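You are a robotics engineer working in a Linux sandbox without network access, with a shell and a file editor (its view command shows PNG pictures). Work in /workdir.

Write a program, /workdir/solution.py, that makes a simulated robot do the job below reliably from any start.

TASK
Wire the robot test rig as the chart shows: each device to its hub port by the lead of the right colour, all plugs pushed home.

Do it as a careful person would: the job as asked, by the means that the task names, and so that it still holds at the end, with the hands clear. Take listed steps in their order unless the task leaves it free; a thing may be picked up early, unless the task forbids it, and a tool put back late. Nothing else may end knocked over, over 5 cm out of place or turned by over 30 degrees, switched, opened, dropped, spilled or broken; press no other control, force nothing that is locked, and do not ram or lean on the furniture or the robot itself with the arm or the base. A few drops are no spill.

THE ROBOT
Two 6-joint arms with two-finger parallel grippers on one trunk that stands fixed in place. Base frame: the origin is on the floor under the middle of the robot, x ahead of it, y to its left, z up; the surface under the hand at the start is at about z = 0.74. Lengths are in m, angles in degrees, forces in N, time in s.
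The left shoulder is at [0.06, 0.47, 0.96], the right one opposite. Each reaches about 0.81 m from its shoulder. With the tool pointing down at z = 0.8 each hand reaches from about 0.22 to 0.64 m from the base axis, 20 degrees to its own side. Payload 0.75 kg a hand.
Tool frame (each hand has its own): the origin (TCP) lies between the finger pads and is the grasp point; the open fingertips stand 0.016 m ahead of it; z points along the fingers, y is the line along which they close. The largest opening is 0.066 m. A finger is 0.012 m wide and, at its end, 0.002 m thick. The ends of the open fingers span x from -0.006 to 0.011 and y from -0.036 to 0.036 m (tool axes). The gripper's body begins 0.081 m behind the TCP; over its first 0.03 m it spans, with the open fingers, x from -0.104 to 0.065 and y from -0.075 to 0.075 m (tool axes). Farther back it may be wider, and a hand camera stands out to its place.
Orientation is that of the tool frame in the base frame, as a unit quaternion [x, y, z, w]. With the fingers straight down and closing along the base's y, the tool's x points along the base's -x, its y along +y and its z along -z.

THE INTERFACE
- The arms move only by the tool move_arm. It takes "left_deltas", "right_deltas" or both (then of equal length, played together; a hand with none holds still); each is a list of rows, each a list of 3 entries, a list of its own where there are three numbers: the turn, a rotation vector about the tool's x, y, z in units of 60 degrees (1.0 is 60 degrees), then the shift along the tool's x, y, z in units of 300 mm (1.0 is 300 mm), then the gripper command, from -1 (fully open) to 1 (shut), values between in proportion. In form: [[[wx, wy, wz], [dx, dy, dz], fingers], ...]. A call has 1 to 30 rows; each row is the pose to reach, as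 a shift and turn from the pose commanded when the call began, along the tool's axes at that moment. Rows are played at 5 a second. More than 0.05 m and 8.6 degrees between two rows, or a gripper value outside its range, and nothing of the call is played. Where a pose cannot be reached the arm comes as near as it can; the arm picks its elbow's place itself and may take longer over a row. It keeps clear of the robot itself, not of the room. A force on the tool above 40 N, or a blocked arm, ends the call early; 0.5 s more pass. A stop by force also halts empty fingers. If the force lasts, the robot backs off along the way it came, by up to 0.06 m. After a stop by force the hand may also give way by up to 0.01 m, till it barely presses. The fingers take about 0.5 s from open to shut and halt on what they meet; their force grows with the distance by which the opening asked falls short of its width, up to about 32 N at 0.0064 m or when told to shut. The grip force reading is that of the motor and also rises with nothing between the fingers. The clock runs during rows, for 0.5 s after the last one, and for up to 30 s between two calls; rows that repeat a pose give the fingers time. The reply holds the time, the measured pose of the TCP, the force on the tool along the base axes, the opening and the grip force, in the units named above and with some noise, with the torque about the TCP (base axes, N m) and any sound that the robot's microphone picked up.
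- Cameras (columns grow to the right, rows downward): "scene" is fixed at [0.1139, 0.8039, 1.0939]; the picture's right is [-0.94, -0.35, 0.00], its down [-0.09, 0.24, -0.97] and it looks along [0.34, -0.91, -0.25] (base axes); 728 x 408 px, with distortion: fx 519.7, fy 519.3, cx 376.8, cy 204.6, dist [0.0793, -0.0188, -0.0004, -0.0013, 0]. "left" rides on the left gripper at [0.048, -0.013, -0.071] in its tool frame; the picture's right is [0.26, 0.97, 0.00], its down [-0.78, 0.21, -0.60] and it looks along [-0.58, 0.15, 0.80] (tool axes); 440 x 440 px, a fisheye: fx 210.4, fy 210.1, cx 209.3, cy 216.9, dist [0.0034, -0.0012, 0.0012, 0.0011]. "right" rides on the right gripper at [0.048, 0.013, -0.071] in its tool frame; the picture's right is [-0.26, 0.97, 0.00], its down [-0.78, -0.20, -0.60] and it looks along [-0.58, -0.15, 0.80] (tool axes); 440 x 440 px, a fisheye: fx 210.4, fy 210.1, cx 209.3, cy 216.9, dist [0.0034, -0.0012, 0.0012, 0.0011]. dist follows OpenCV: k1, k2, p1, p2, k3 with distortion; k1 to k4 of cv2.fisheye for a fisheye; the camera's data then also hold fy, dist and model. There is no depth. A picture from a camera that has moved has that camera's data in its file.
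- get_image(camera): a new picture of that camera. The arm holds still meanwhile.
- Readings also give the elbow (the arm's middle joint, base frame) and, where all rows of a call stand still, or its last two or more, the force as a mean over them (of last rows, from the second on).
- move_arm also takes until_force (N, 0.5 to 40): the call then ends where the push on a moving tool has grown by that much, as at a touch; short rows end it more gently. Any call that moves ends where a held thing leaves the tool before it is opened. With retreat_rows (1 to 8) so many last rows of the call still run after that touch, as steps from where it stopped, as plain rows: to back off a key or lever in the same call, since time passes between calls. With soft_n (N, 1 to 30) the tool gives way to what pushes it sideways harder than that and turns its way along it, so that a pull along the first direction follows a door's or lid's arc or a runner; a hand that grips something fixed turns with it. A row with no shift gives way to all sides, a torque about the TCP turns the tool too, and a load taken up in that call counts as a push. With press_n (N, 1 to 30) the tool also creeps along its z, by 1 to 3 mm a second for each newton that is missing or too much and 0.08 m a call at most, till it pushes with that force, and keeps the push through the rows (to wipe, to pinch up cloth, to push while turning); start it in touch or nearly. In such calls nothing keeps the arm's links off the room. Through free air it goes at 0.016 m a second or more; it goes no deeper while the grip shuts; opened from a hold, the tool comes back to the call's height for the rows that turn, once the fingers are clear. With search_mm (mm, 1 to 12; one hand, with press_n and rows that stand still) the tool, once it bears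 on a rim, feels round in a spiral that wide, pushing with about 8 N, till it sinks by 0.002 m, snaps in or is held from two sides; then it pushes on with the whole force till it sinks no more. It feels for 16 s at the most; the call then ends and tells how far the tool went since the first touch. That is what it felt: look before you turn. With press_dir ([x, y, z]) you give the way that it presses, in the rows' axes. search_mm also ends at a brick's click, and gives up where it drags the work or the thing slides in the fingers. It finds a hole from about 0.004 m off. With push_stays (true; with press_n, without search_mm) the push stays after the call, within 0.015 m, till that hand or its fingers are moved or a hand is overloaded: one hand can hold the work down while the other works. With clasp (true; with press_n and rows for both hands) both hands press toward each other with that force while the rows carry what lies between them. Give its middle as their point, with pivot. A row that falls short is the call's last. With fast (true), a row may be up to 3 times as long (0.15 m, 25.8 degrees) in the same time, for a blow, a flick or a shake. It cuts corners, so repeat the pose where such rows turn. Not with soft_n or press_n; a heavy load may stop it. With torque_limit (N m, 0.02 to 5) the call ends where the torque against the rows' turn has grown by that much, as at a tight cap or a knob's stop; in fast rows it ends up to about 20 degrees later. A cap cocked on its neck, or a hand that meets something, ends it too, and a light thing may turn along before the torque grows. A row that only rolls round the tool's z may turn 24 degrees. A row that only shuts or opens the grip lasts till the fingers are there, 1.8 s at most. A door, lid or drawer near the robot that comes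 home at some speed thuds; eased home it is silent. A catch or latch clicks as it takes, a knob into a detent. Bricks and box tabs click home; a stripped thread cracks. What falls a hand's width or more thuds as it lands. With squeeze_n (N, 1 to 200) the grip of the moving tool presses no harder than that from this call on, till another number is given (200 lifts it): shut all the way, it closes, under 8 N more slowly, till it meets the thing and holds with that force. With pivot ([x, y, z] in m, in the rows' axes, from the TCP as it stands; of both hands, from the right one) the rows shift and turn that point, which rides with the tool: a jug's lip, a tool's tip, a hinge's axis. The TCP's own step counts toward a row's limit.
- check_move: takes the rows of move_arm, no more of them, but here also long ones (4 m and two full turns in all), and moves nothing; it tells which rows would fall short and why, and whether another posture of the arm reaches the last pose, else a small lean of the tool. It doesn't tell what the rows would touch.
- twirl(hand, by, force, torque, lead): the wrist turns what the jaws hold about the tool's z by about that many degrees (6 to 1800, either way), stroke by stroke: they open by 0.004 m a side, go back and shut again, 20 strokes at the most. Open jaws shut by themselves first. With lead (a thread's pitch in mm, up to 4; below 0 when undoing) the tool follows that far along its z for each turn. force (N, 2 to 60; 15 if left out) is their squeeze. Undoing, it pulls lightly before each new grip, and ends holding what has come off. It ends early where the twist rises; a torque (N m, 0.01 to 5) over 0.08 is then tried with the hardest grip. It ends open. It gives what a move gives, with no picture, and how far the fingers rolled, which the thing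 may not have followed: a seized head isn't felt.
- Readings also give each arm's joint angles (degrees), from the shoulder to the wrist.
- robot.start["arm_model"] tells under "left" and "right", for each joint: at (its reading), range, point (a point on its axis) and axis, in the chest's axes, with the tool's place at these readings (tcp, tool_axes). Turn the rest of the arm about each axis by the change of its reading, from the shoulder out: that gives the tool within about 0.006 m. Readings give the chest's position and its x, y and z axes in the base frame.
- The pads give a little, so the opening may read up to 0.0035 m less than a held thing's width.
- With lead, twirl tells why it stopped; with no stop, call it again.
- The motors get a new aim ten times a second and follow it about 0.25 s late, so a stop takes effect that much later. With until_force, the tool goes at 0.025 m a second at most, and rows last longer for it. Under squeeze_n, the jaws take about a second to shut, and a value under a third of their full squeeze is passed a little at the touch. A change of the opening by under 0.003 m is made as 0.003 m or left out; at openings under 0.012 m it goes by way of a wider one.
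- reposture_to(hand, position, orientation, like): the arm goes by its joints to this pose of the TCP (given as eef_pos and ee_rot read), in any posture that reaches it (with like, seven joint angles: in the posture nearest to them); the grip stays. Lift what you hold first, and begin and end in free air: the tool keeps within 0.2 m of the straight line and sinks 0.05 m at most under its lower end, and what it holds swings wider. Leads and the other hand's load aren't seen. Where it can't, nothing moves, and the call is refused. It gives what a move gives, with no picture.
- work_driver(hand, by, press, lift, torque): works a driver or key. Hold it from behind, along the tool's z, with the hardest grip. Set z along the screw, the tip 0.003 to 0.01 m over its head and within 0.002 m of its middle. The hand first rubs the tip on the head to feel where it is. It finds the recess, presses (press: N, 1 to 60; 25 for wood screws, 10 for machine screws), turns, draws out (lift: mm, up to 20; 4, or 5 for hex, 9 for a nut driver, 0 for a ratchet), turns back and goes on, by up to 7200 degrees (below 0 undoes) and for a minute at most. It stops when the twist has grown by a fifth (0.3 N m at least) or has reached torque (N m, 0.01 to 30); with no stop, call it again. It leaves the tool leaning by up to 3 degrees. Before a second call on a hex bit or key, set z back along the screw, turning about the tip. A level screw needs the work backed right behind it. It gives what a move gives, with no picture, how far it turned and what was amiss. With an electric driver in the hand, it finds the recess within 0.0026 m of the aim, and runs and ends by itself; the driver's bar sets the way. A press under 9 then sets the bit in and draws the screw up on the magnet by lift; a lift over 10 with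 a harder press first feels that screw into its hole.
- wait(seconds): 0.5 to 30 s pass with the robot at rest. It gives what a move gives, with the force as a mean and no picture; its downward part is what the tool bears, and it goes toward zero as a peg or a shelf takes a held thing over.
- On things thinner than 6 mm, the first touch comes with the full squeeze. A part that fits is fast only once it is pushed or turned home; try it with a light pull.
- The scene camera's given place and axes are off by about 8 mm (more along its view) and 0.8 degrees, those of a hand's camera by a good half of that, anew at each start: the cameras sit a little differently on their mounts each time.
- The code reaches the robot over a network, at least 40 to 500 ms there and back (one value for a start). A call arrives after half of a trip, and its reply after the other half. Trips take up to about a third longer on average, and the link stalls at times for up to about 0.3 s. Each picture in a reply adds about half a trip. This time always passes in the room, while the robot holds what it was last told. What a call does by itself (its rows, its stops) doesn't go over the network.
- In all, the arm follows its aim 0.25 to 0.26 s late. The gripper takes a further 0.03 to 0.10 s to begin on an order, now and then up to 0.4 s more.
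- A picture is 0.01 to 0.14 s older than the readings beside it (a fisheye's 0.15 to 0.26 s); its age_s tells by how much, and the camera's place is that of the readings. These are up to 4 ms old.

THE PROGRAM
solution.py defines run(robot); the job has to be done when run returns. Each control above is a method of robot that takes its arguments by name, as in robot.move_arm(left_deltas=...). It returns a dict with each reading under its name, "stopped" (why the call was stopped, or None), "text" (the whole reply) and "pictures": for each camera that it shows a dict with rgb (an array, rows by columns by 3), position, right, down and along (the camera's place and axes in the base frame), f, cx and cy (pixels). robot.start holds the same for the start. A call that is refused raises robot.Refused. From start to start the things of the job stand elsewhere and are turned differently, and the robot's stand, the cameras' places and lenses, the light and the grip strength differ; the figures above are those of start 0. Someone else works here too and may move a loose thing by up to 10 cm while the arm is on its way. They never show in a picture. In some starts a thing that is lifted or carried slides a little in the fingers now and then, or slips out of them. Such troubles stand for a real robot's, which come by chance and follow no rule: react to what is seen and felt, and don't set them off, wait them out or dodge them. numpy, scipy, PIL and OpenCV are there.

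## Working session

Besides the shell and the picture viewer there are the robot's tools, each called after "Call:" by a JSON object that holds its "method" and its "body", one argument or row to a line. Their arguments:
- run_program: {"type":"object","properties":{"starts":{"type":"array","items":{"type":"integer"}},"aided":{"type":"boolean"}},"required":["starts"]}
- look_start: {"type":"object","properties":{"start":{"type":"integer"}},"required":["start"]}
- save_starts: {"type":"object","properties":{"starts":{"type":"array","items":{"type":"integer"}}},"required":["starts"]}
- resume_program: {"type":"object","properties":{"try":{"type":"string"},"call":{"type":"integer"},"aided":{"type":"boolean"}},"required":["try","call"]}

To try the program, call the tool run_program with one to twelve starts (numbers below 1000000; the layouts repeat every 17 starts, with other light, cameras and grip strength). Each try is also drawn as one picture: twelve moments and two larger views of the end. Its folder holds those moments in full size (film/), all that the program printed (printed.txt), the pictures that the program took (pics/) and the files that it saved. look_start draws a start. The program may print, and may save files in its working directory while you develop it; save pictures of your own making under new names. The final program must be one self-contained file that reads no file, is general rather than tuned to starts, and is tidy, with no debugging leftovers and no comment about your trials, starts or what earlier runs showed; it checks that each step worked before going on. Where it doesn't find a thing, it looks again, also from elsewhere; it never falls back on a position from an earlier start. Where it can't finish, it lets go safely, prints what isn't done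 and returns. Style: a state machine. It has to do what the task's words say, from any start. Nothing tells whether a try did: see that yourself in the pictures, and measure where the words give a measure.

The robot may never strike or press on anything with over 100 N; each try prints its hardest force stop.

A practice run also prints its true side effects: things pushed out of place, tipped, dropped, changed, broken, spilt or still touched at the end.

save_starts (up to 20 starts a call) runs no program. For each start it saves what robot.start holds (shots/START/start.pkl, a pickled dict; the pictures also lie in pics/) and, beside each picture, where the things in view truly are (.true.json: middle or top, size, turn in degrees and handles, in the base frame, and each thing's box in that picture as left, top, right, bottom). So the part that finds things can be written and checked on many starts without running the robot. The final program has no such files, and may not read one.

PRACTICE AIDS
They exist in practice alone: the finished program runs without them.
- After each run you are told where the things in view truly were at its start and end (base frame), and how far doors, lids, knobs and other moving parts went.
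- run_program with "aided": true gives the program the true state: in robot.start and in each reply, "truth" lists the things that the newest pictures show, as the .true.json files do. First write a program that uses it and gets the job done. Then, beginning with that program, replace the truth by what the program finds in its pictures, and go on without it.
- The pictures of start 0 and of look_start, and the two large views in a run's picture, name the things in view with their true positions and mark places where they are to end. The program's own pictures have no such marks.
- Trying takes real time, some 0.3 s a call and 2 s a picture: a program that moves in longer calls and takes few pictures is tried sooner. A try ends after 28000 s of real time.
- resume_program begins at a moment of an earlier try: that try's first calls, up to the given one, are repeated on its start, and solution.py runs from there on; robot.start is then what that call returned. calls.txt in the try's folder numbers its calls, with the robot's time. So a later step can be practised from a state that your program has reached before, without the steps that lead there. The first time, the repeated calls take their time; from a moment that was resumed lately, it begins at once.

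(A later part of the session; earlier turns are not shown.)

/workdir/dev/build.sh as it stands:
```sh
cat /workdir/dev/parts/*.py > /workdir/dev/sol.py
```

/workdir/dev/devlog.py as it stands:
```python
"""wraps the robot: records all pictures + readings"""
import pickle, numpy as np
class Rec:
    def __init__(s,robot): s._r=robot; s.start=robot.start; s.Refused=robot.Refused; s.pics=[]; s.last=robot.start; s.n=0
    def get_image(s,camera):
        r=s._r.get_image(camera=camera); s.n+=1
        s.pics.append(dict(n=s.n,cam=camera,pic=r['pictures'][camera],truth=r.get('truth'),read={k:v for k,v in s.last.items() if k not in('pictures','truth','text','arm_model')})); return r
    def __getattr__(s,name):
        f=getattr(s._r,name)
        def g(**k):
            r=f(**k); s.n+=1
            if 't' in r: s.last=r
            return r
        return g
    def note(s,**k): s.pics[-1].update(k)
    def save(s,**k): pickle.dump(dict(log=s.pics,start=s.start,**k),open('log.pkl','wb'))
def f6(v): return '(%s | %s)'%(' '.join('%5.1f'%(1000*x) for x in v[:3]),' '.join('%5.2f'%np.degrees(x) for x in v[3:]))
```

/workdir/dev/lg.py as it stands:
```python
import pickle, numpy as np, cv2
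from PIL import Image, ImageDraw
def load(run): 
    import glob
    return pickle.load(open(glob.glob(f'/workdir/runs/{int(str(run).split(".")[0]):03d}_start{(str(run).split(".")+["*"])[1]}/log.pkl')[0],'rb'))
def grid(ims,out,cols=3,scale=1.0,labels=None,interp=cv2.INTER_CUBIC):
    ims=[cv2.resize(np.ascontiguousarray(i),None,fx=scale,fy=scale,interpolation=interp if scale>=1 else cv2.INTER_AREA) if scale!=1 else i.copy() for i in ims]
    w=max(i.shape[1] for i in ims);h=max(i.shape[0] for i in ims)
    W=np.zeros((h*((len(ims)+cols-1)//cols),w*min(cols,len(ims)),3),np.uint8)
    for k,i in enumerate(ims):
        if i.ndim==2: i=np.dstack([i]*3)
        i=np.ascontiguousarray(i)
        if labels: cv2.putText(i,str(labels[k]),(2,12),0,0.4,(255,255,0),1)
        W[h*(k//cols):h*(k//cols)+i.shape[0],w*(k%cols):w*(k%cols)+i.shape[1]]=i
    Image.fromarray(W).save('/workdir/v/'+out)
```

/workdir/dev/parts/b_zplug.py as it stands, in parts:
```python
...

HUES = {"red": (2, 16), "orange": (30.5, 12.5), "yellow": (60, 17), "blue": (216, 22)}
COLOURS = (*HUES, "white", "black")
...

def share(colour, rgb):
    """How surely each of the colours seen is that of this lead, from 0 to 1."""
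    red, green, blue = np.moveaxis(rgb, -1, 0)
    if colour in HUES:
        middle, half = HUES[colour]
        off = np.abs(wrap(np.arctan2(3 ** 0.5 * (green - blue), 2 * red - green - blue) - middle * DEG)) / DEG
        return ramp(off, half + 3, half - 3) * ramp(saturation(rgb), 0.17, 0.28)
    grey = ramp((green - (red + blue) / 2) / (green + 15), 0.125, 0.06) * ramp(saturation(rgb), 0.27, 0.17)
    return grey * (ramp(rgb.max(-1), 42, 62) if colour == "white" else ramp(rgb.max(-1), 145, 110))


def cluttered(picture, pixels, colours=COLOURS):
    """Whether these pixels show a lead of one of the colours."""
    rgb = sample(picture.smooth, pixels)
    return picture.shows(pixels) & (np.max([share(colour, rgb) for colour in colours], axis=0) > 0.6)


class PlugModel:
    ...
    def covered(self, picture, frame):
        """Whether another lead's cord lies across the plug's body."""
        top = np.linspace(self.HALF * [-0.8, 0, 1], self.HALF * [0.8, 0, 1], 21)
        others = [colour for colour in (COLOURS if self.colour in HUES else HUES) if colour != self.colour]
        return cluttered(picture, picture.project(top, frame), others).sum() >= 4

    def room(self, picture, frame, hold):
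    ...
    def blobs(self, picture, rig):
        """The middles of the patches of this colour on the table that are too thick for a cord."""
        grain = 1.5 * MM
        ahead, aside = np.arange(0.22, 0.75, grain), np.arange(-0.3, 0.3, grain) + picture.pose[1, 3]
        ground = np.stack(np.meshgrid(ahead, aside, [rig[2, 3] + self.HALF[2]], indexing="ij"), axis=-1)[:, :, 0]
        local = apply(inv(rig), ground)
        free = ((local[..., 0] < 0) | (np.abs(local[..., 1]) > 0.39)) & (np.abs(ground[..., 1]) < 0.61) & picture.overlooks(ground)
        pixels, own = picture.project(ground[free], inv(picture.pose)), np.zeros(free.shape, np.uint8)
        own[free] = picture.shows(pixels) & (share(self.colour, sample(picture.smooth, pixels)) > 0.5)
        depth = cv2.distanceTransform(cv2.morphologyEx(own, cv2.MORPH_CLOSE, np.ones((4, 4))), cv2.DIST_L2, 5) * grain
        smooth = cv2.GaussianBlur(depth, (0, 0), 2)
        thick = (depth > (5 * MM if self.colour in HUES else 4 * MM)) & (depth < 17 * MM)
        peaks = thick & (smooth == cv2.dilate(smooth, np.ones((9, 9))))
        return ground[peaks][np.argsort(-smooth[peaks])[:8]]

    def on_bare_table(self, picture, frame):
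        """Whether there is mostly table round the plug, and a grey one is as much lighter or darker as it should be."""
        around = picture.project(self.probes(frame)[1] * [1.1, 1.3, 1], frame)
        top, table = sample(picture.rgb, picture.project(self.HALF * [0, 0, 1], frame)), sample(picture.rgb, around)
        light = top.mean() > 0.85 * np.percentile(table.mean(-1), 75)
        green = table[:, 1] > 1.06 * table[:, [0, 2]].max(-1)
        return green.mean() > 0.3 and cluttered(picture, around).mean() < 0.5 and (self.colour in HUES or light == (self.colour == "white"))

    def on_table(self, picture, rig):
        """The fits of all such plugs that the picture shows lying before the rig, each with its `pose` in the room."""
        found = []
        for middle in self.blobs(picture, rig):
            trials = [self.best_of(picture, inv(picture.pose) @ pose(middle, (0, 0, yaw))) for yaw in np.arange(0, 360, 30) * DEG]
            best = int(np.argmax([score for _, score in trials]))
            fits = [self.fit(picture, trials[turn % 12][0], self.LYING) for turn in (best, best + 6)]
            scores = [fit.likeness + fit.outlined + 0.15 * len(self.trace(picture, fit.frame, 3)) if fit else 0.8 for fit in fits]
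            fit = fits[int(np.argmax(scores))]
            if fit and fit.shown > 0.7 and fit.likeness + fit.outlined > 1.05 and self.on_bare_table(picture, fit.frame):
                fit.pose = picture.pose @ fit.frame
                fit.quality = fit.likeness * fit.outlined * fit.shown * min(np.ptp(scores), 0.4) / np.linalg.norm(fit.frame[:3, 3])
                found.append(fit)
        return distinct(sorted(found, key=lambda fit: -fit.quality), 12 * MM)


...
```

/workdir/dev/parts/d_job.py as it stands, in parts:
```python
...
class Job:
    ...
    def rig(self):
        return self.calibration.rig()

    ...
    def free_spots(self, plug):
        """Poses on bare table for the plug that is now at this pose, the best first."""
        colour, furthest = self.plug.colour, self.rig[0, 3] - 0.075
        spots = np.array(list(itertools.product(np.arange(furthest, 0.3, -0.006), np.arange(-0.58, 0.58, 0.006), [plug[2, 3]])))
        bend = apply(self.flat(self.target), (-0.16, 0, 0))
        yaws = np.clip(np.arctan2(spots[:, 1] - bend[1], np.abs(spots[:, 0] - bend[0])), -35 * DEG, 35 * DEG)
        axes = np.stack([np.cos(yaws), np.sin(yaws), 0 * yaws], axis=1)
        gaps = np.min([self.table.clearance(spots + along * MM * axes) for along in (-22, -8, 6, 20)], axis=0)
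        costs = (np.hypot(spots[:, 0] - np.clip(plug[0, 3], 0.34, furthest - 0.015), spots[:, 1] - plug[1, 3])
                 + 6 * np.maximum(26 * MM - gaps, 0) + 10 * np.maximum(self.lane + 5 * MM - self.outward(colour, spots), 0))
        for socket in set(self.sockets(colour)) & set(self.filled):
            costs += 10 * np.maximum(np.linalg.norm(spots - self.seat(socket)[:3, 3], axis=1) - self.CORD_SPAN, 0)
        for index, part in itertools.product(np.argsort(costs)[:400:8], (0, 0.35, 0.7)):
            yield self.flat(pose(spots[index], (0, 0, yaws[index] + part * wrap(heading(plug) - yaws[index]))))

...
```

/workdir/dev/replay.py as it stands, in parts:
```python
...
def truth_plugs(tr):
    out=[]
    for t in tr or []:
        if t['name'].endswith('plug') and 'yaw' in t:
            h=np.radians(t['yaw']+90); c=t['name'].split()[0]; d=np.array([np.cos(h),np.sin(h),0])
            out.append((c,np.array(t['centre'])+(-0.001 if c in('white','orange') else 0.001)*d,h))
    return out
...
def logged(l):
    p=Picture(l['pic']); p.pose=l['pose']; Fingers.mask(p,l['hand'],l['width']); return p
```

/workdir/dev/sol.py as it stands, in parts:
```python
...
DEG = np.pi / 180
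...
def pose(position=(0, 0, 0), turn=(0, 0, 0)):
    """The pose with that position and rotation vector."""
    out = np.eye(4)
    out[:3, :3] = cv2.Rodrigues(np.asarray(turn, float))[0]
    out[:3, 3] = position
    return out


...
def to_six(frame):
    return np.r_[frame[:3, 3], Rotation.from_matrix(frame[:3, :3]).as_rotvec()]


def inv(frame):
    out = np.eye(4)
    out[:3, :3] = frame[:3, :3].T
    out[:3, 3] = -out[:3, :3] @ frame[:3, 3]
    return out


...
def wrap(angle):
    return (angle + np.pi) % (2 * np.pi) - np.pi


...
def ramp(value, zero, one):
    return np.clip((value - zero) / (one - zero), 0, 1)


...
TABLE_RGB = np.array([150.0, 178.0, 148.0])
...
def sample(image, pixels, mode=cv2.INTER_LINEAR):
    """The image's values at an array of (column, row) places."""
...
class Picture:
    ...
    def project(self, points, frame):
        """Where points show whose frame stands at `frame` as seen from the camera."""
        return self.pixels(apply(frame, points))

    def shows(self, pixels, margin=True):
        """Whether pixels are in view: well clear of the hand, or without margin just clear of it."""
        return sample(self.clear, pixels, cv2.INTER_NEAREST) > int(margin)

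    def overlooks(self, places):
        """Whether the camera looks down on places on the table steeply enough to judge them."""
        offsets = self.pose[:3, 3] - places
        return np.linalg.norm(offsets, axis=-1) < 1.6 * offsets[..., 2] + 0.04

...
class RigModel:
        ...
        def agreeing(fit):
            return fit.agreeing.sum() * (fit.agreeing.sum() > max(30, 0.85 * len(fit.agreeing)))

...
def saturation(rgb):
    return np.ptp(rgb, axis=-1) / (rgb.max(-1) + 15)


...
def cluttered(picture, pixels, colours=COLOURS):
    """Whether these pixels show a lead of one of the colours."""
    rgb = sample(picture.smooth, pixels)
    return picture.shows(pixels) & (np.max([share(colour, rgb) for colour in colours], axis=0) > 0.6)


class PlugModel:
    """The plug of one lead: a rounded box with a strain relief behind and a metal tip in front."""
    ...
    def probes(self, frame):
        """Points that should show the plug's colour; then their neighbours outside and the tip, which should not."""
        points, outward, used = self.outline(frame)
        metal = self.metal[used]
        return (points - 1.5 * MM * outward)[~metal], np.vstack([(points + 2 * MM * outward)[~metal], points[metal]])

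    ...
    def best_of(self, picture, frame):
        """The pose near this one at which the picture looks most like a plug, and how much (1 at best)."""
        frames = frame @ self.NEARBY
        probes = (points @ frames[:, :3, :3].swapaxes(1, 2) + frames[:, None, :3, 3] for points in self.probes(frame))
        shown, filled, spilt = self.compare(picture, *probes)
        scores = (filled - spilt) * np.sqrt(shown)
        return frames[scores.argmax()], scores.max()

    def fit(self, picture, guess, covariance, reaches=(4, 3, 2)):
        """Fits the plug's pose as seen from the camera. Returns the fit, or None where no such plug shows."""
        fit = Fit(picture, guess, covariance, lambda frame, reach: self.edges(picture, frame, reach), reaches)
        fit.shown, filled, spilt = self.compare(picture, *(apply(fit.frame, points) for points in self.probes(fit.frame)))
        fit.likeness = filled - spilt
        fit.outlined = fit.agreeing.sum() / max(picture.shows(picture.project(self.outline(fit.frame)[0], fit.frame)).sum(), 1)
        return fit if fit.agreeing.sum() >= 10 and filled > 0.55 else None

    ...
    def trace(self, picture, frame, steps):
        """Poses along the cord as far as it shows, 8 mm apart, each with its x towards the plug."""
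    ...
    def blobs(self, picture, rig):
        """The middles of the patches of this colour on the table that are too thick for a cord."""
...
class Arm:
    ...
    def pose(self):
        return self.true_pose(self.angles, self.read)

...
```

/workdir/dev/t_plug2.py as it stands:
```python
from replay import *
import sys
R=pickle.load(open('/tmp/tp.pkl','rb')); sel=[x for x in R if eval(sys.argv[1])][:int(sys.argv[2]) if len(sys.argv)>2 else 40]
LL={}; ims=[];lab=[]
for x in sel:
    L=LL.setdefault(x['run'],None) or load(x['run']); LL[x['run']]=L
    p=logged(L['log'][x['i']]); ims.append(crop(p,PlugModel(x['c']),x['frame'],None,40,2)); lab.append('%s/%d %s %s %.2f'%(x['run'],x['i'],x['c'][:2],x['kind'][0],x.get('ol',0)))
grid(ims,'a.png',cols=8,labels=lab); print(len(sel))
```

View /workdir/v/a.png

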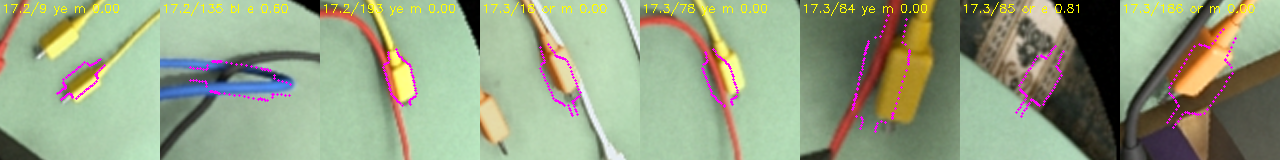

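```bash
cd /workdir/dev; cat > /tmp/t1.py <<'EOF'
from replay import *
for run,i,c in(('17.3',84,'yellow'),('17.3',78,'yellow'),('17.2',193,'yellow'),('17.2',9,'yellow'),('17.3',18,'orange')):
    l=load(run)['log'][i]; p=logged(l); m=PlugModel(c)
    print(run,i,m.blobs(p,l['rig']))
    for middle in m.blobs(p,l['rig']):
        trials=[m.best_of(p,inv(p.pose)@pose(middle,(0,0,yaw))) for yaw in np.arange(0,360,30)*DEG]
        best=int(np.argmax([s for _,s in trials]))
        for t in(best,best+6):
            f=m.fit(p,trials[t%12][0],m.LYING)
            if f:
                around=p.project(m.probes(f.frame)[1]*[1.1,1.3,1],f.frame); table=sample(p.rgb,around)
                print('  ',round(trials[t%12][1],2),round(f.likeness,2),round(f.outlined,2),f.shown,len(m.trace(p,f.frame,3)),(table[:,1]>1.06*table[:,[0,2]].max(-1)).mean().round(2),cluttered(p,around).mean().round(2))
            else: print('   none',trials[t%12][1])
# table extents
import itertools
for run,i in(('17.3',85),('17.3',112),('17.2',127),('17.2',14),('17.2',4)):
    l=load(run)['log'][i]; p=logged(l)
    xs,ys=np.arange(-.45,.1,.002),np.arange(-.8,.8,.002)
    g=np.stack(np.meshgrid(xs,ys,[0],indexing='ij'),-1)[:,:,0]
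    px=p.project(g,inv(p.pose)@l['rig']); im=sample(p.rgb,px)*p.shows(px)[...,None]
    im=im.clip(0,255).astype(np.uint8); im[np.abs(xs+.28)<.001]=255; im[:,np.abs(np.abs(ys)-.61)<.001]=255
    globals().setdefault('ims',[]).append(im[::-1,::-1])
grid(ims,'a.png',cols=2)
EOF
python /tmp/t1.py 2>&1 || PYTHONPATH=. python /tmp/t1.py
```

```text
Traceback (most recent call last):
  File "/tmp/t1.py", line 1, in <module>
    from replay import *
ModuleNotFoundError: No module named 'replay'Traceback (most recent call last):
  File "/tmp/t1.py", line 1, in <module>
    from replay import *
  File "/workdir/dev/replay.py", line 1, in <module>
    from sol import *
  File "/workdir/dev/sol.py", line 11, in <module>
    import cv2
ModuleNotFoundError: No module named 'cv2'
```

View /workdir/v/a.png

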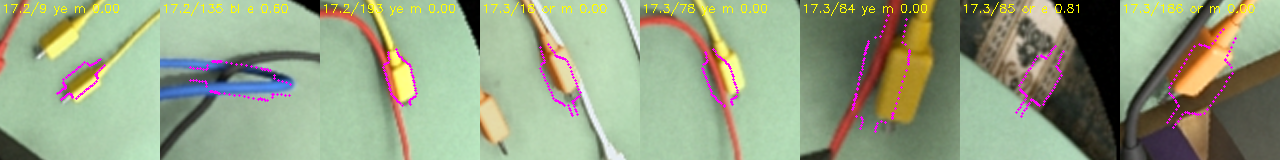

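```bash
cd /workdir/dev; cp /tmp/t1.py t1.py; python t1.py
```

```text
17.3 84 [[0.397      0.31737433 0.74554498]]
   0.87 0.86 0.72 1.0 3 0.48 0.52
   0.68 0.69 0.6 1.0 0 0.4 0.55
17.3 78 [[0.3955     0.31450822 0.74561217]
 [0.5245     0.11650822 0.74561217]]
   0.56 0.56 0.46 1.0 3 0.54 0.41
   0.48 0.42 0.43 1.0 0 0.62 0.37
   0.47 0.13 0.28 1.0 3 0.38 0.57
   0.46 0.23 0.2 1.0 3 0.39 0.58
17.2 193 [[0.4825     0.06347216 0.74513476]
 [0.3595     0.27197216 0.74513476]]
   0.47 0.1 0.23 1.0 3 0.31 0.64
   0.38 0.32 0.23 1.0 3 0.42 0.56
   0.59 0.51 0.45 1.0 3 0.75 0.25
   none 0.49654112109598125
17.2 9 [[0.37       0.29283267 0.74668707]
 [0.3325     0.30633267 0.74668707]]
   0.77 0.67 0.79 1.0 3 0.96 0.09
   0.48 0.47 0.4 1.0 0 0.78 0.25
   none 0.3423602051205105
   none 0.14725773851826507
17.3 18 [[ 0.415      -0.00745498  0.74636748]
 [ 0.439      -0.05845498  0.74636748]]
   none 0.48530194935473525
   none 0.3567455879279545
   0.62 0.68 0.7 1.0 3 0.99 0.01
   none 0.3941949051568064
```

View /workdir/v/a.png

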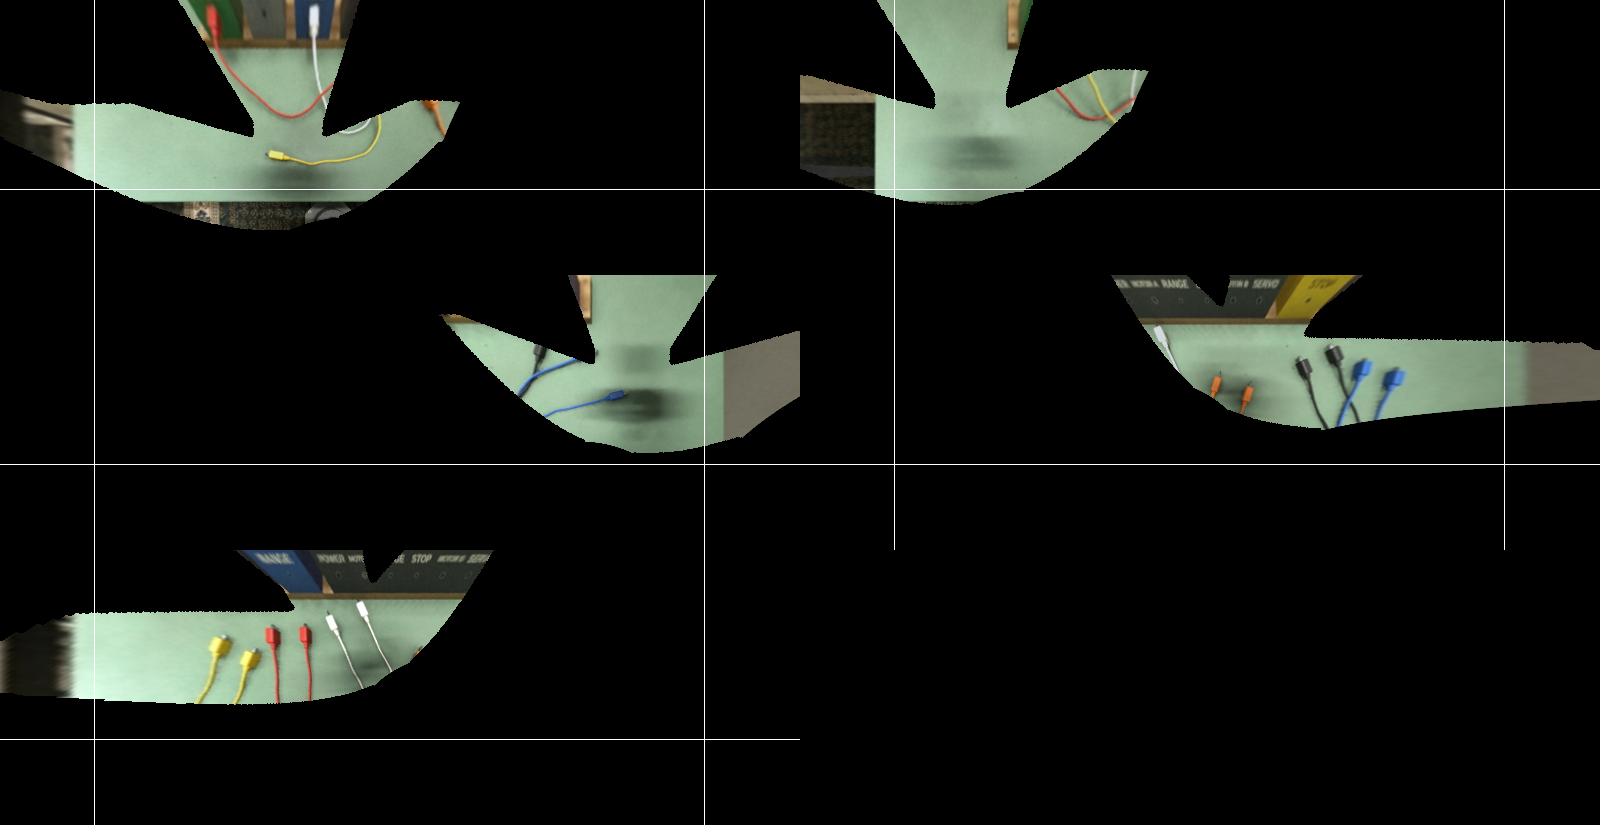

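```bash
cd /workdir/dev; python - <<'EOF'
p='parts/b_zplug.py'; s=open(p).read()
s=s.replace("np.arange(0.22, 0.75, grain)","np.arange(-0.29, 0.12, grain) + rig[0, 3]")
s=s.replace("(np.abs(ground[..., 1]) < 0.61)","(np.abs(local[..., 1]) < 0.63)")
a=s.index('    def on_bare_table'); b=s.index('    def on_table(self')
s=s[:a]+'''    def on_bare_table(self, picture, frame):
        """Whether table shows round the plug, and a grey one is as much lighter or darker than it as it should be."""
        around = sample(picture.rgb, picture.project(self.probes(frame)[1] * [1.1, 1.3, 1], frame))
        table = (around[:, 1] > 1.06 * around[:, [0, 2]].max(-1)).mean()
        if self.colour in HUES:
            return table > 0.2
        top = sample(picture.rgb, picture.project(self.HALF * [0, 0, 1], frame))
        return table > 0.4 and (top.mean() > 0.85 * np.percentile(around.mean(-1), 75)) == (self.colour == "white")

'''+s[b:]
open(p,'w').write(s)
p='parts/d_job.py'; s=open(p).read()
s=s.replace('''        spots = np.array(list(itertools.product(np.arange(furthest, 0.3, -0.006), np.arange(-0.58, 0.58, 0.006), [plug[2, 3]])))
''','''        ahead, aside = np.arange(furthest, max(0.3, furthest - 0.16), -0.006), np.arange(-0.56, 0.56, 0.006) + self.rig[1, 3]
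        spots = np.array(list(itertools.product(ahead, aside, [plug[2, 3]])))
''')
open(p,'w').write(s)
EOF
sh build.sh; python t_plug.py 17.3 16.4| grep -v good; python t_plug2.py "x['kind']=='miss' or (x['kind']=='extra' and (x['c']!='black' or x['ol']<0.7))" 64
```

```text
red {'hit': 82, 'extra': 0, 'miss': 2} bad heading 0 flip 0 like [0.77 0.95]
yellow {'hit': 79, 'extra': 0, 'miss': 1} bad heading 1 flip 0 like [0.68 0.83]
     bad 1 ol [0.52 0.52 0.52 0.52 0.52 0.52] shown [1. 1. 1.]
white {'hit': 60, 'extra': 1, 'miss': 2} bad heading 1 flip 0 like [0.57 0.78]
     bad 2 ol [0.46 0.46 0.47 0.49 0.51 0.52] shown [0.74 0.75 0.86]
orange {'hit': 111, 'extra': 0, 'miss': 7} bad heading 0 flip 0 like [0.65 0.93]
blue {'hit': 70, 'extra': 0, 'miss': 0} bad heading 0 flip 0 like [0.87 0.95]
black {'hit': 0, 'extra': 151, 'miss': 0} bad heading 0 flip 0 like [0.93 0.99]
     bad 151 ol [0.53 0.64 0.75 0.92 0.99 1.2 ] shown [0.85 1.   1.  ]
23
```

View /workdir/v/a.png

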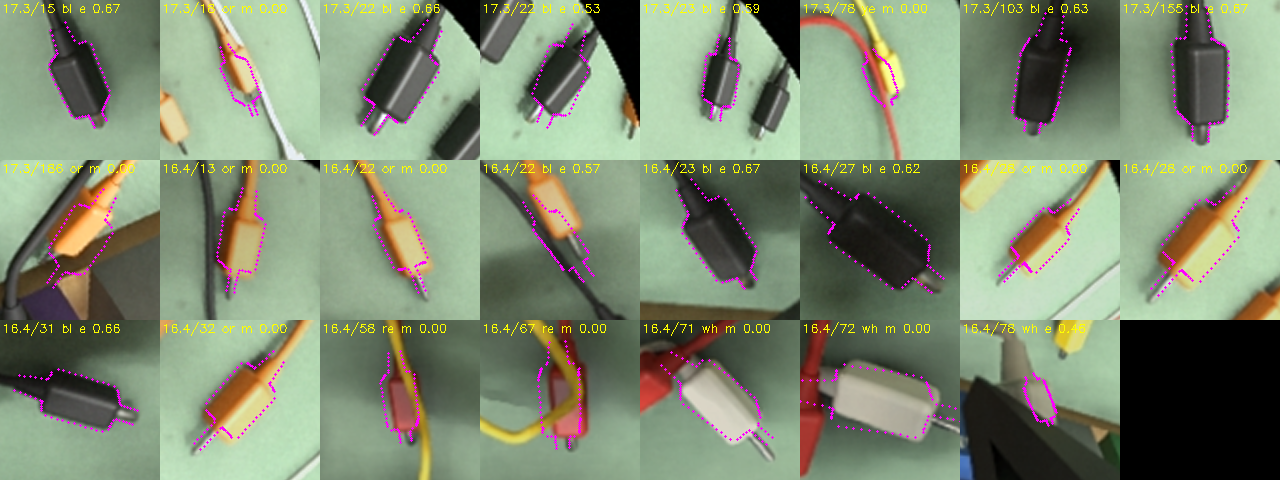

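```bash
cd /workdir/dev; cat > t1.py <<'EOF'
from replay import *
import sys
# colours on true plugs' tops: hue/saturation by colour, with raw clipping
import glob,collections
rows=collections.defaultdict(list)
for run in ['16.1','16.2','16.3','16.4','16.5','16.6','17.2','17.3']:
    L=load(run)
    for i,l in enumerate(L['log']):
        if l.get('tag') not in('survey','approach','release','withdraw','search') or 'pose' not in l: continue
        p=logged(l); raw=np.asarray(l['pic']['rgb'],np.float32)
        for c,pos,h in truth_plugs(l['truth']):
            if c not in('orange','yellow','red') or pos[2]>0.755 or not p.overlooks(pos): continue
            fr=inv(p.pose)@pose(pos,(0,0,h)); px=p.project(np.array([[0,0,.007]]),fr)
            if not p.shows(px)[0]: continue
            rgb=sample(p.smooth,px)[0]; r,g,b=rgb
            rows[c].append((np.degrees(np.arctan2(3**.5*(g-b),2*r-g-b)),saturation(rgb),*sample(raw,px)[0],float(run),i))
import matplotlib
EOF
sed -i 's/^import matplotlib//' t1.py; cat >> t1.py <<'EOF'
im=np.full((500,900,3),255,np.uint8)
for c,col in(('red',(255,0,0)),('orange',(255,128,0)),('yellow',(150,150,0))):
    for h,s,r,g,b,run,i in rows[c]:
        cv2.circle(im,(int((h+20)*8),int(500-s*500)),3,col,1 if r>245 else -1)
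for h in range(-10,90,10): cv2.line(im,((h+20)*8,0),((h+20)*8,500),(200,200,200)); cv2.putText(im,str(h),((h+20)*8,495),0,.4,(0,0,0))
grid([im],'a.png')
for x in rows['orange']:
    if x[0]>41 and x[1]>.15 and x[2]>200: print(np.round(x,2))
EOF
python t1.py | head -20
```

```text
[ 46.42   0.34 252.4  218.06 147.97  16.2   13.  ]
[ 45.82   0.35 252.06 218.   146.    16.2   18.  ]
[ 43.81   0.35 255.   216.78 150.62  16.2   18.  ]
[ 56.55   0.33 253.89 234.79 152.14  16.2   20.  ]
[ 55.89   0.34 253.55 233.29 150.44  16.2   20.  ]
[ 47.1    0.39 254.45 218.5  137.41  16.2   52.  ]
[ 42.52   0.36 254.8  214.3  146.59  16.2   55.  ]
[ 48.82   0.3  254.96 231.82 163.71  16.3   17.  ]
[ 48.37   0.28 255.   234.26 171.2   16.3   18.  ]
[ 47.95   0.28 255.   233.06 170.08  16.3   18.  ]
[ 66.37   0.28 254.2  253.13 185.56  16.4   13.  ]
[ 52.61   0.32 255.   233.56 169.62  16.4   13.  ]
[ 55.37   0.29 255.   237.69 177.16  16.4   18.  ]
[ 55.69   0.27 254.59 238.56 183.41  16.4   18.  ]
[ 55.06   0.29 253.78 236.79 176.01  16.4   21.  ]
[ 50.32   0.31 253.71 228.34 169.43  16.4   22.  ]
[ 68.98   0.28 254.28 254.   184.69  16.4   28.  ]
[ 68.53   0.29 255.   255.   185.9   16.4   28.  ]
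[ 56.17   0.32 255.   237.4  166.99  16.4   32.  ]
[ 41.84   0.48 252.99 202.19 122.19  16.4   83.  ]
```

View /workdir/v/a.png

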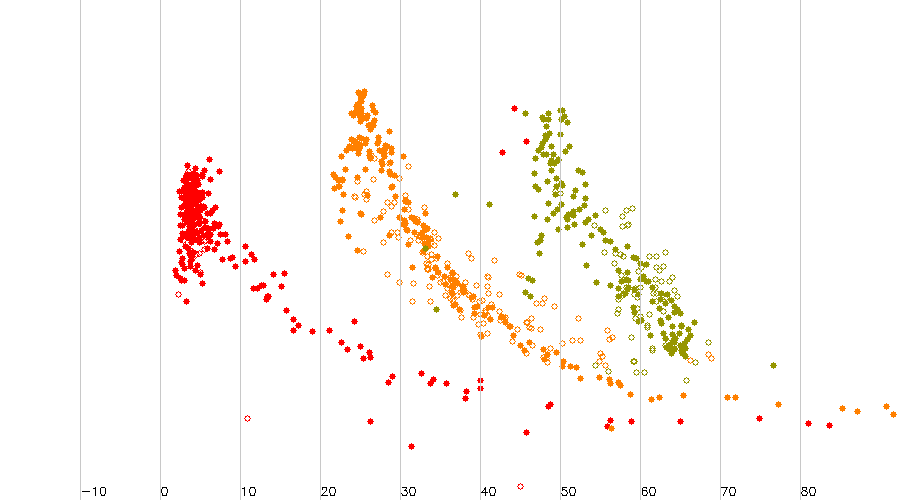

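```bash
cd /workdir/dev; sed -i "s/r,g,b=rgb$/r,g,b=rgb\/TABLE_RGB/; s/'orange','yellow','red')/'orange','yellow','red','blue')/; s/(h+20)\*8/(h+30)*8/g; s/('yellow',(150,150,0)))/('yellow',(150,150,0)),('blue',(0,0,255)))/" t1.py; sed -i 's/for h,s,r,g,b,run,i in rows\[c\]:/for h,s,r,g,b,run,i in rows[c]:\n        h=h+190 if c=="blue" else h/' t1.py; python t1.py | head -5
```

```text
(no output)
```

View /workdir/v/a.png

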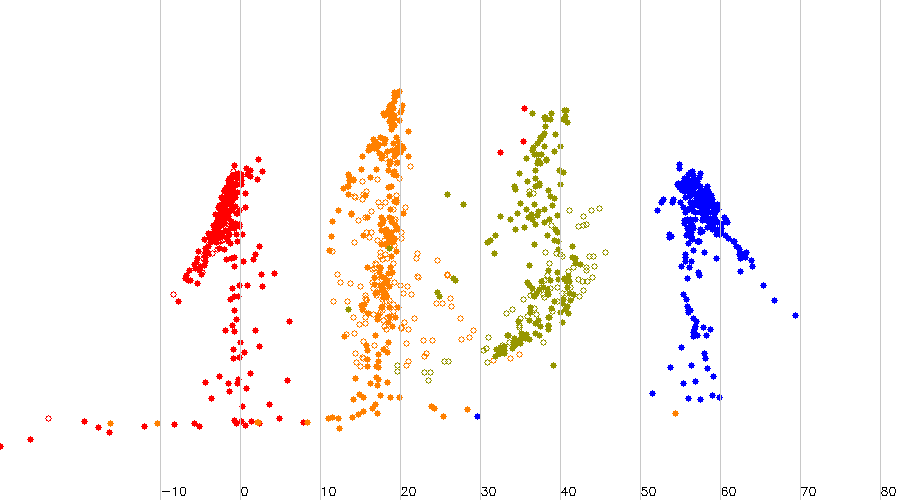

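```bash
cd /workdir/dev; cat > t_inhand.py <<'EOF'
import sys
from replay import *
import collections
R=collections.defaultdict(list)
for run in sys.argv[1:]:
    L=load(run)
    for i,l in enumerate(L['log']):
        if 'plug' not in l: continue
        p=logged(l); m=PlugModel(l['colour']); f=m.fit(p,l['plug'],m.HELD,(8,5,3,2))
        R[m.colour].append((f.agreeing.sum(),f.likeness,m.covered(p,f.frame),*(to_six(inv(l['plug'])@f.frame)[:3]*1000)) if f else (0,0,0,0,0,0))
for c,v in R.items():
    v=np.array(v,float); print(c,len(v),'fail',(v[:,0]==0).sum(),'cov',v[:,2].sum(),'agree',np.percentile(v[:,0],[5,50]),'like',np.percentile(v[:,1],[5,50]).round(2),v[:,3:].mean(0).round(2),v[:,3:].std(0).round(2))
EOF
python t_inhand.py 16.1 16.2 16.3 16.4 16.5 16.6 17.2 17.3
python - <<'EOF'
p='parts/b_zplug.py'; s=open(p).read()
s=s.replace('HUES = {"red": (2, 16), "orange": (30.5, 12.5), "yellow": (60, 17), "blue": (216, 22)}','HUES = {"red": (-5, 13.5), "orange": (18.5, 10), "yellow": (42, 13.5), "blue": (228, 20)}')
s=s.replace('''    """How surely each of the colours seen is that of this lead, from 0 to 1."""
    red, green, blue = np.moveaxis(rgb, -1, 0)
    if colour in HUES:
        middle, half = HUES[colour]
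''','''    """How surely each of the colours seen is that of this lead, from 0 to 1.

    Hues are taken with the table as grey, so that they hold where a lead's edge blurs into it.
    """
    red, green, blue = np.moveaxis(rgb / TABLE_RGB if colour in HUES else rgb, -1, 0)
    if colour in HUES:
        middle, half = HUES[colour]
''')
s=s.replace("ramp(off, half + 3, half - 3)","ramp(off, half + 2, half - 2)")
open(p,'w').write(s)
EOF
sh build.sh; python t_inhand.py 16.1 16.2 16.3 16.4 16.5 16.6 17.2 17.3;  python t_plug.py 17.3 16.4| grep -v good; python t_plug2.py "x['kind']=='miss' or (x['kind']=='extra' and (x['c']!='black'))" 64
```

```text
black 32 fail 0 cov 0.0 agree [17.1 25.5] like [0.82 0.96] [ 0.22 -0.07 -0.23] [0.21 0.06 0.2 ]
white 45 fail 1 cov 0.0 agree [17. 26.] like [0.57 0.69] [ 0.1  -0.    0.04] [0.38 0.06 0.17]
yellow 32 fail 0 cov 0.0 agree [16.2 23. ] like [0.9  0.94] [ 0.06  0.02 -0.03] [0.12 0.05 0.13]
red 46 fail 1 cov 7.0 agree [13.  22.5] like [0.6  0.97] [ 0.16  0.04 -0.04] [0.33 0.08 0.21]
orange 61 fail 0 cov 0.0 agree [18. 24.] like [0.92 0.97] [ 0.19 -0.02 -0.13] [0.24 0.07 0.17]
blue 32 fail 0 cov 0.0 agree [18.65 24.  ] like [0.76 0.97] [ 0.22 -0.05 -0.14] [0.22 0.07 0.16]
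black 32 fail 0 cov 0.0 agree [17.1 25.5] like [0.82 0.96] [ 0.22 -0.07 -0.23] [0.21 0.06 0.2 ]
white 45 fail 1 cov 0.0 agree [17. 26.] like [0.57 0.69] [ 0.1  -0.    0.04] [0.38 0.06 0.17]
yellow 32 fail 0 cov 1.0 agree [18. 23.] like [0.92 0.95] [ 0.06  0.02 -0.01] [0.16 0.05 0.14]
red 46 fail 1 cov 6.0 agree [12.25 22.  ] like [0.55 0.95] [ 0.24  0.01 -0.03] [0.43 0.12 0.25]
orange 61 fail 0 cov 0.0 agree [18. 24.] like [0.91 0.96] [ 0.24 -0.03 -0.13] [0.24 0.08 0.18]
blue 32 fail 0 cov 0.0 agree [18.65 24.  ] like [0.77 0.97] [ 0.21 -0.04 -0.14] [0.18 0.06 0.15]
red {'hit': 83, 'extra': 0, 'miss': 1} bad heading 1 flip 0 like [0.73 0.92]
     bad 1 ol [0.48 0.48 0.48 0.48 0.48 0.48] shown [0.76 0.76 0.76]
yellow {'hit': 71, 'extra': 2, 'miss': 9} bad heading 2 flip 0 like [0.54 0.71]
     bad 4 ol [0.45 0.46 0.47 0.57 0.63 0.63] shown [0.75 0.81 1.  ]
white {'hit': 60, 'extra': 1, 'miss': 2} bad heading 1 flip 0 like [0.57 0.78]
     bad 2 ol [0.46 0.46 0.47 0.49 0.51 0.52] shown [0.74 0.75 0.86]
orange {'hit': 117, 'extra': 0, 'miss': 4} bad heading 0 flip 0 like [0.67 0.88]
blue {'hit': 70, 'extra': 0, 'miss': 0} bad heading 0 flip 0 like [0.83 0.91]
black {'hit': 0, 'extra': 151, 'miss': 0} bad heading 0 flip 0 like [0.93 0.99]
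     bad 151 ol [0.53 0.64 0.75 0.92 0.99 1.2 ] shown [0.85 1.   1.  ]
19
```

View /workdir/v/a.png

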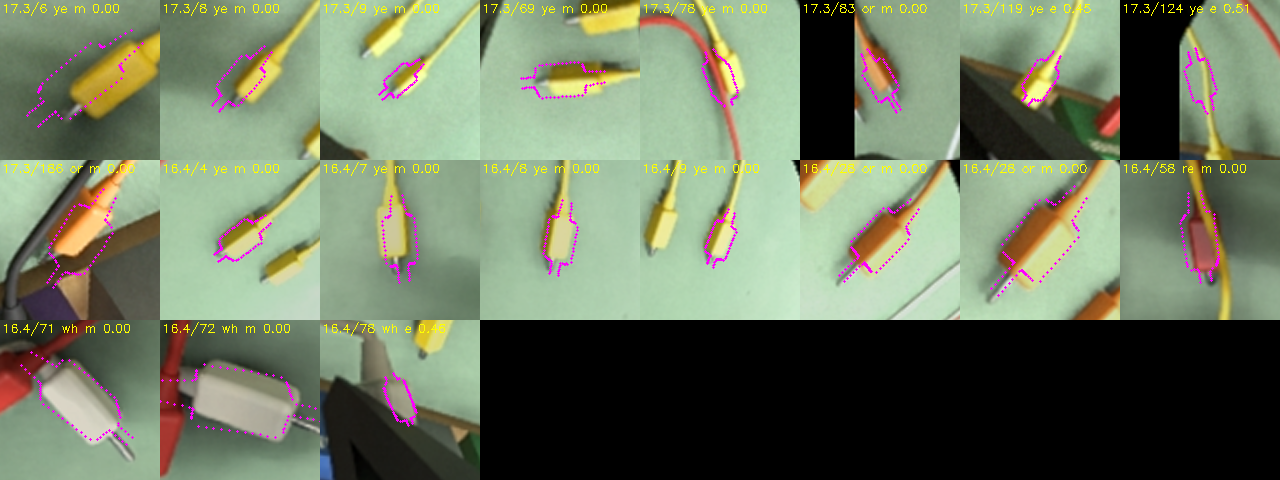

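```bash
cd /workdir/dev; python - <<'EOF'
p='parts/b_zplug.py'; s=open(p).read()
s=s.replace('"orange": (18.5, 10), "yellow": (42, 13.5)','"orange": (18, 9.5), "yellow": (39.5, 16)')
s=s.replace('''        return cluttered(picture, picture.project(top, frame), others).sum() >= 4
''','''        pixels = picture.project(top, frame)
        return (cluttered(picture, pixels, others) & ~cluttered(picture, pixels, [self.colour])).sum() >= 4
''')
open(p,'w').write(s)
EOF
sh build.sh; python t_inhand.py 16.1 16.2 16.3 16.4 16.5 16.6 17.2 17.3;  python t_plug.py 17.3 16.4| grep -v good; python t_plug2.py "x['kind']=='miss' or (x['kind']=='extra' and (x['c']!='black'))" 64
```

```text
black 32 fail 0 cov 0.0 agree [17.1 25.5] like [0.82 0.96] [ 0.22 -0.07 -0.23] [0.21 0.06 0.2 ]
white 45 fail 1 cov 0.0 agree [17. 26.] like [0.57 0.69] [ 0.1  -0.    0.04] [0.38 0.06 0.17]
yellow 32 fail 0 cov 0.0 agree [14.65 22.  ] like [0.91 0.95] [ 0.07  0.01 -0.02] [0.19 0.05 0.13]
red 46 fail 1 cov 6.0 agree [12.25 22.  ] like [0.55 0.95] [ 0.24  0.01 -0.03] [0.43 0.12 0.25]
orange 61 fail 0 cov 0.0 agree [18. 24.] like [0.91 0.97] [ 0.24 -0.03 -0.13] [0.24 0.08 0.17]
blue 32 fail 0 cov 0.0 agree [18.65 24.  ] like [0.77 0.97] [ 0.21 -0.04 -0.14] [0.18 0.06 0.15]
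red {'hit': 83, 'extra': 0, 'miss': 1} bad heading 1 flip 0 like [0.73 0.92]
     bad 1 ol [0.48 0.48 0.48 0.48 0.48 0.48] shown [0.76 0.76 0.76]
yellow {'hit': 72, 'extra': 1, 'miss': 8} bad heading 2 flip 0 like [0.5  0.69]
     bad 3 ol [0.51 0.52 0.53 0.62 0.63 0.63] shown [0.74 0.78 1.  ]
white {'hit': 60, 'extra': 1, 'miss': 2} bad heading 1 flip 0 like [0.57 0.78]
     bad 2 ol [0.46 0.46 0.47 0.49 0.51 0.52] shown [0.74 0.75 0.86]
orange {'hit': 117, 'extra': 0, 'miss': 4} bad heading 0 flip 0 like [0.65 0.88]
blue {'hit': 70, 'extra': 0, 'miss': 0} bad heading 0 flip 0 like [0.83 0.91]
black {'hit': 0, 'extra': 151, 'miss': 0} bad heading 0 flip 0 like [0.93 0.99]
     bad 151 ol [0.53 0.64 0.75 0.92 0.99 1.2 ] shown [0.85 1.   1.  ]
17
```

View /workdir/v/a.png

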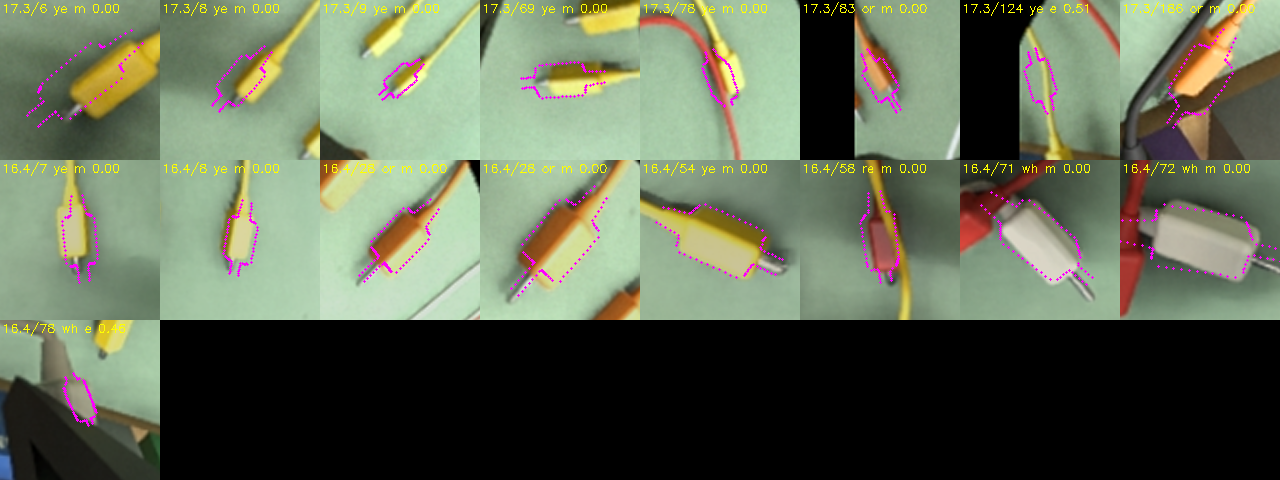

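```bash
cd /workdir/dev; python - <<'EOF'
p='parts/b_zplug.py'; s=open(p).read()
a=s.index('def share('); b=s.index('def cluttered(')
s=s[:a]+'''def share(colour, rgb):
    """How surely each of the colours seen is that of this lead, from 0 to 1.

    Hues are taken with the table as grey, so that they hold where a lead's edge blurs into it.
    """
    if colour in HUES:
        middle, half = HUES[colour]
        relative = rgb * (TABLE_RGB.mean() / TABLE_RGB)
        red, green, blue = np.moveaxis(relative, -1, 0)
        off = np.abs(wrap(np.arctan2(3 ** 0.5 * (green - blue), 2 * red - green - blue) - middle * DEG)) / DEG
        return ramp(off, half + 2, half - 2) * ramp(np.minimum(saturation(rgb), saturation(relative)), 0.17, 0.28)
    red, green, blue = np.moveaxis(rgb, -1, 0)
    grey = ramp((green - (red + blue) / 2) / (green + 15), 0.125, 0.06) * ramp(saturation(rgb), 0.27, 0.17)
    return grey * (ramp(rgb.max(-1), 42, 62) if colour == "white" else ramp(rgb.max(-1), 145, 110))


'''+s[b:]
open(p,'w').write(s)
EOF
sh build.sh; python t_inhand.py 16.1 16.2 16.3 16.4 16.5 16.6 17.2 17.3 | grep -v 'black\|white';  python t_plug.py 17.3 16.4| grep -v good; python t_plug2.py "x['kind']=='miss' or (x['kind']=='extra' and (x['c']!='black'))" 64
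```

```text
yellow 32 fail 0 cov 0.0 agree [14.65 22.  ] like [0.92 0.95] [ 0.05  0.01 -0.03] [0.12 0.05 0.13]
red 46 fail 1 cov 6.0 agree [12.25 22.  ] like [0.56 0.95] [ 0.24  0.01 -0.04] [0.43 0.12 0.26]
orange 61 fail 0 cov 0.0 agree [18. 24.] like [0.92 0.97] [ 0.24 -0.03 -0.13] [0.24 0.08 0.18]
blue 32 fail 0 cov 0.0 agree [18.65 24.  ] like [0.76 0.97] [ 0.22 -0.05 -0.15] [0.21 0.06 0.16]
red {'hit': 83, 'extra': 0, 'miss': 1} bad heading 1 flip 0 like [0.74 0.92]
     bad 1 ol [0.48 0.48 0.48 0.48 0.48 0.48] shown [0.76 0.76 0.76]
yellow {'hit': 78, 'extra': 1, 'miss': 2} bad heading 1 flip 0 like [0.65 0.83]
     bad 2 ol [0.34 0.35 0.36 0.43 0.51 0.52] shown [0.81 0.83 0.9 ]
white {'hit': 60, 'extra': 1, 'miss': 2} bad heading 1 flip 0 like [0.57 0.78]
     bad 2 ol [0.46 0.46 0.47 0.49 0.51 0.52] shown [0.74 0.75 0.86]
orange {'hit': 117, 'extra': 1, 'miss': 4} bad heading 0 flip 0 like [0.69 0.9 ]
     bad 1 ol [0.6 0.6 0.6 0.6 0.6 0.6] shown [0.82 0.82 0.82]
blue {'hit': 70, 'extra': 0, 'miss': 0} bad heading 0 flip 0 like [0.84 0.93]
black {'hit': 0, 'extra': 151, 'miss': 0} bad heading 0 flip 0 like [0.93 0.99]
     bad 151 ol [0.53 0.64 0.75 0.92 0.99 1.2 ] shown [0.85 1.   1.  ]
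12
```

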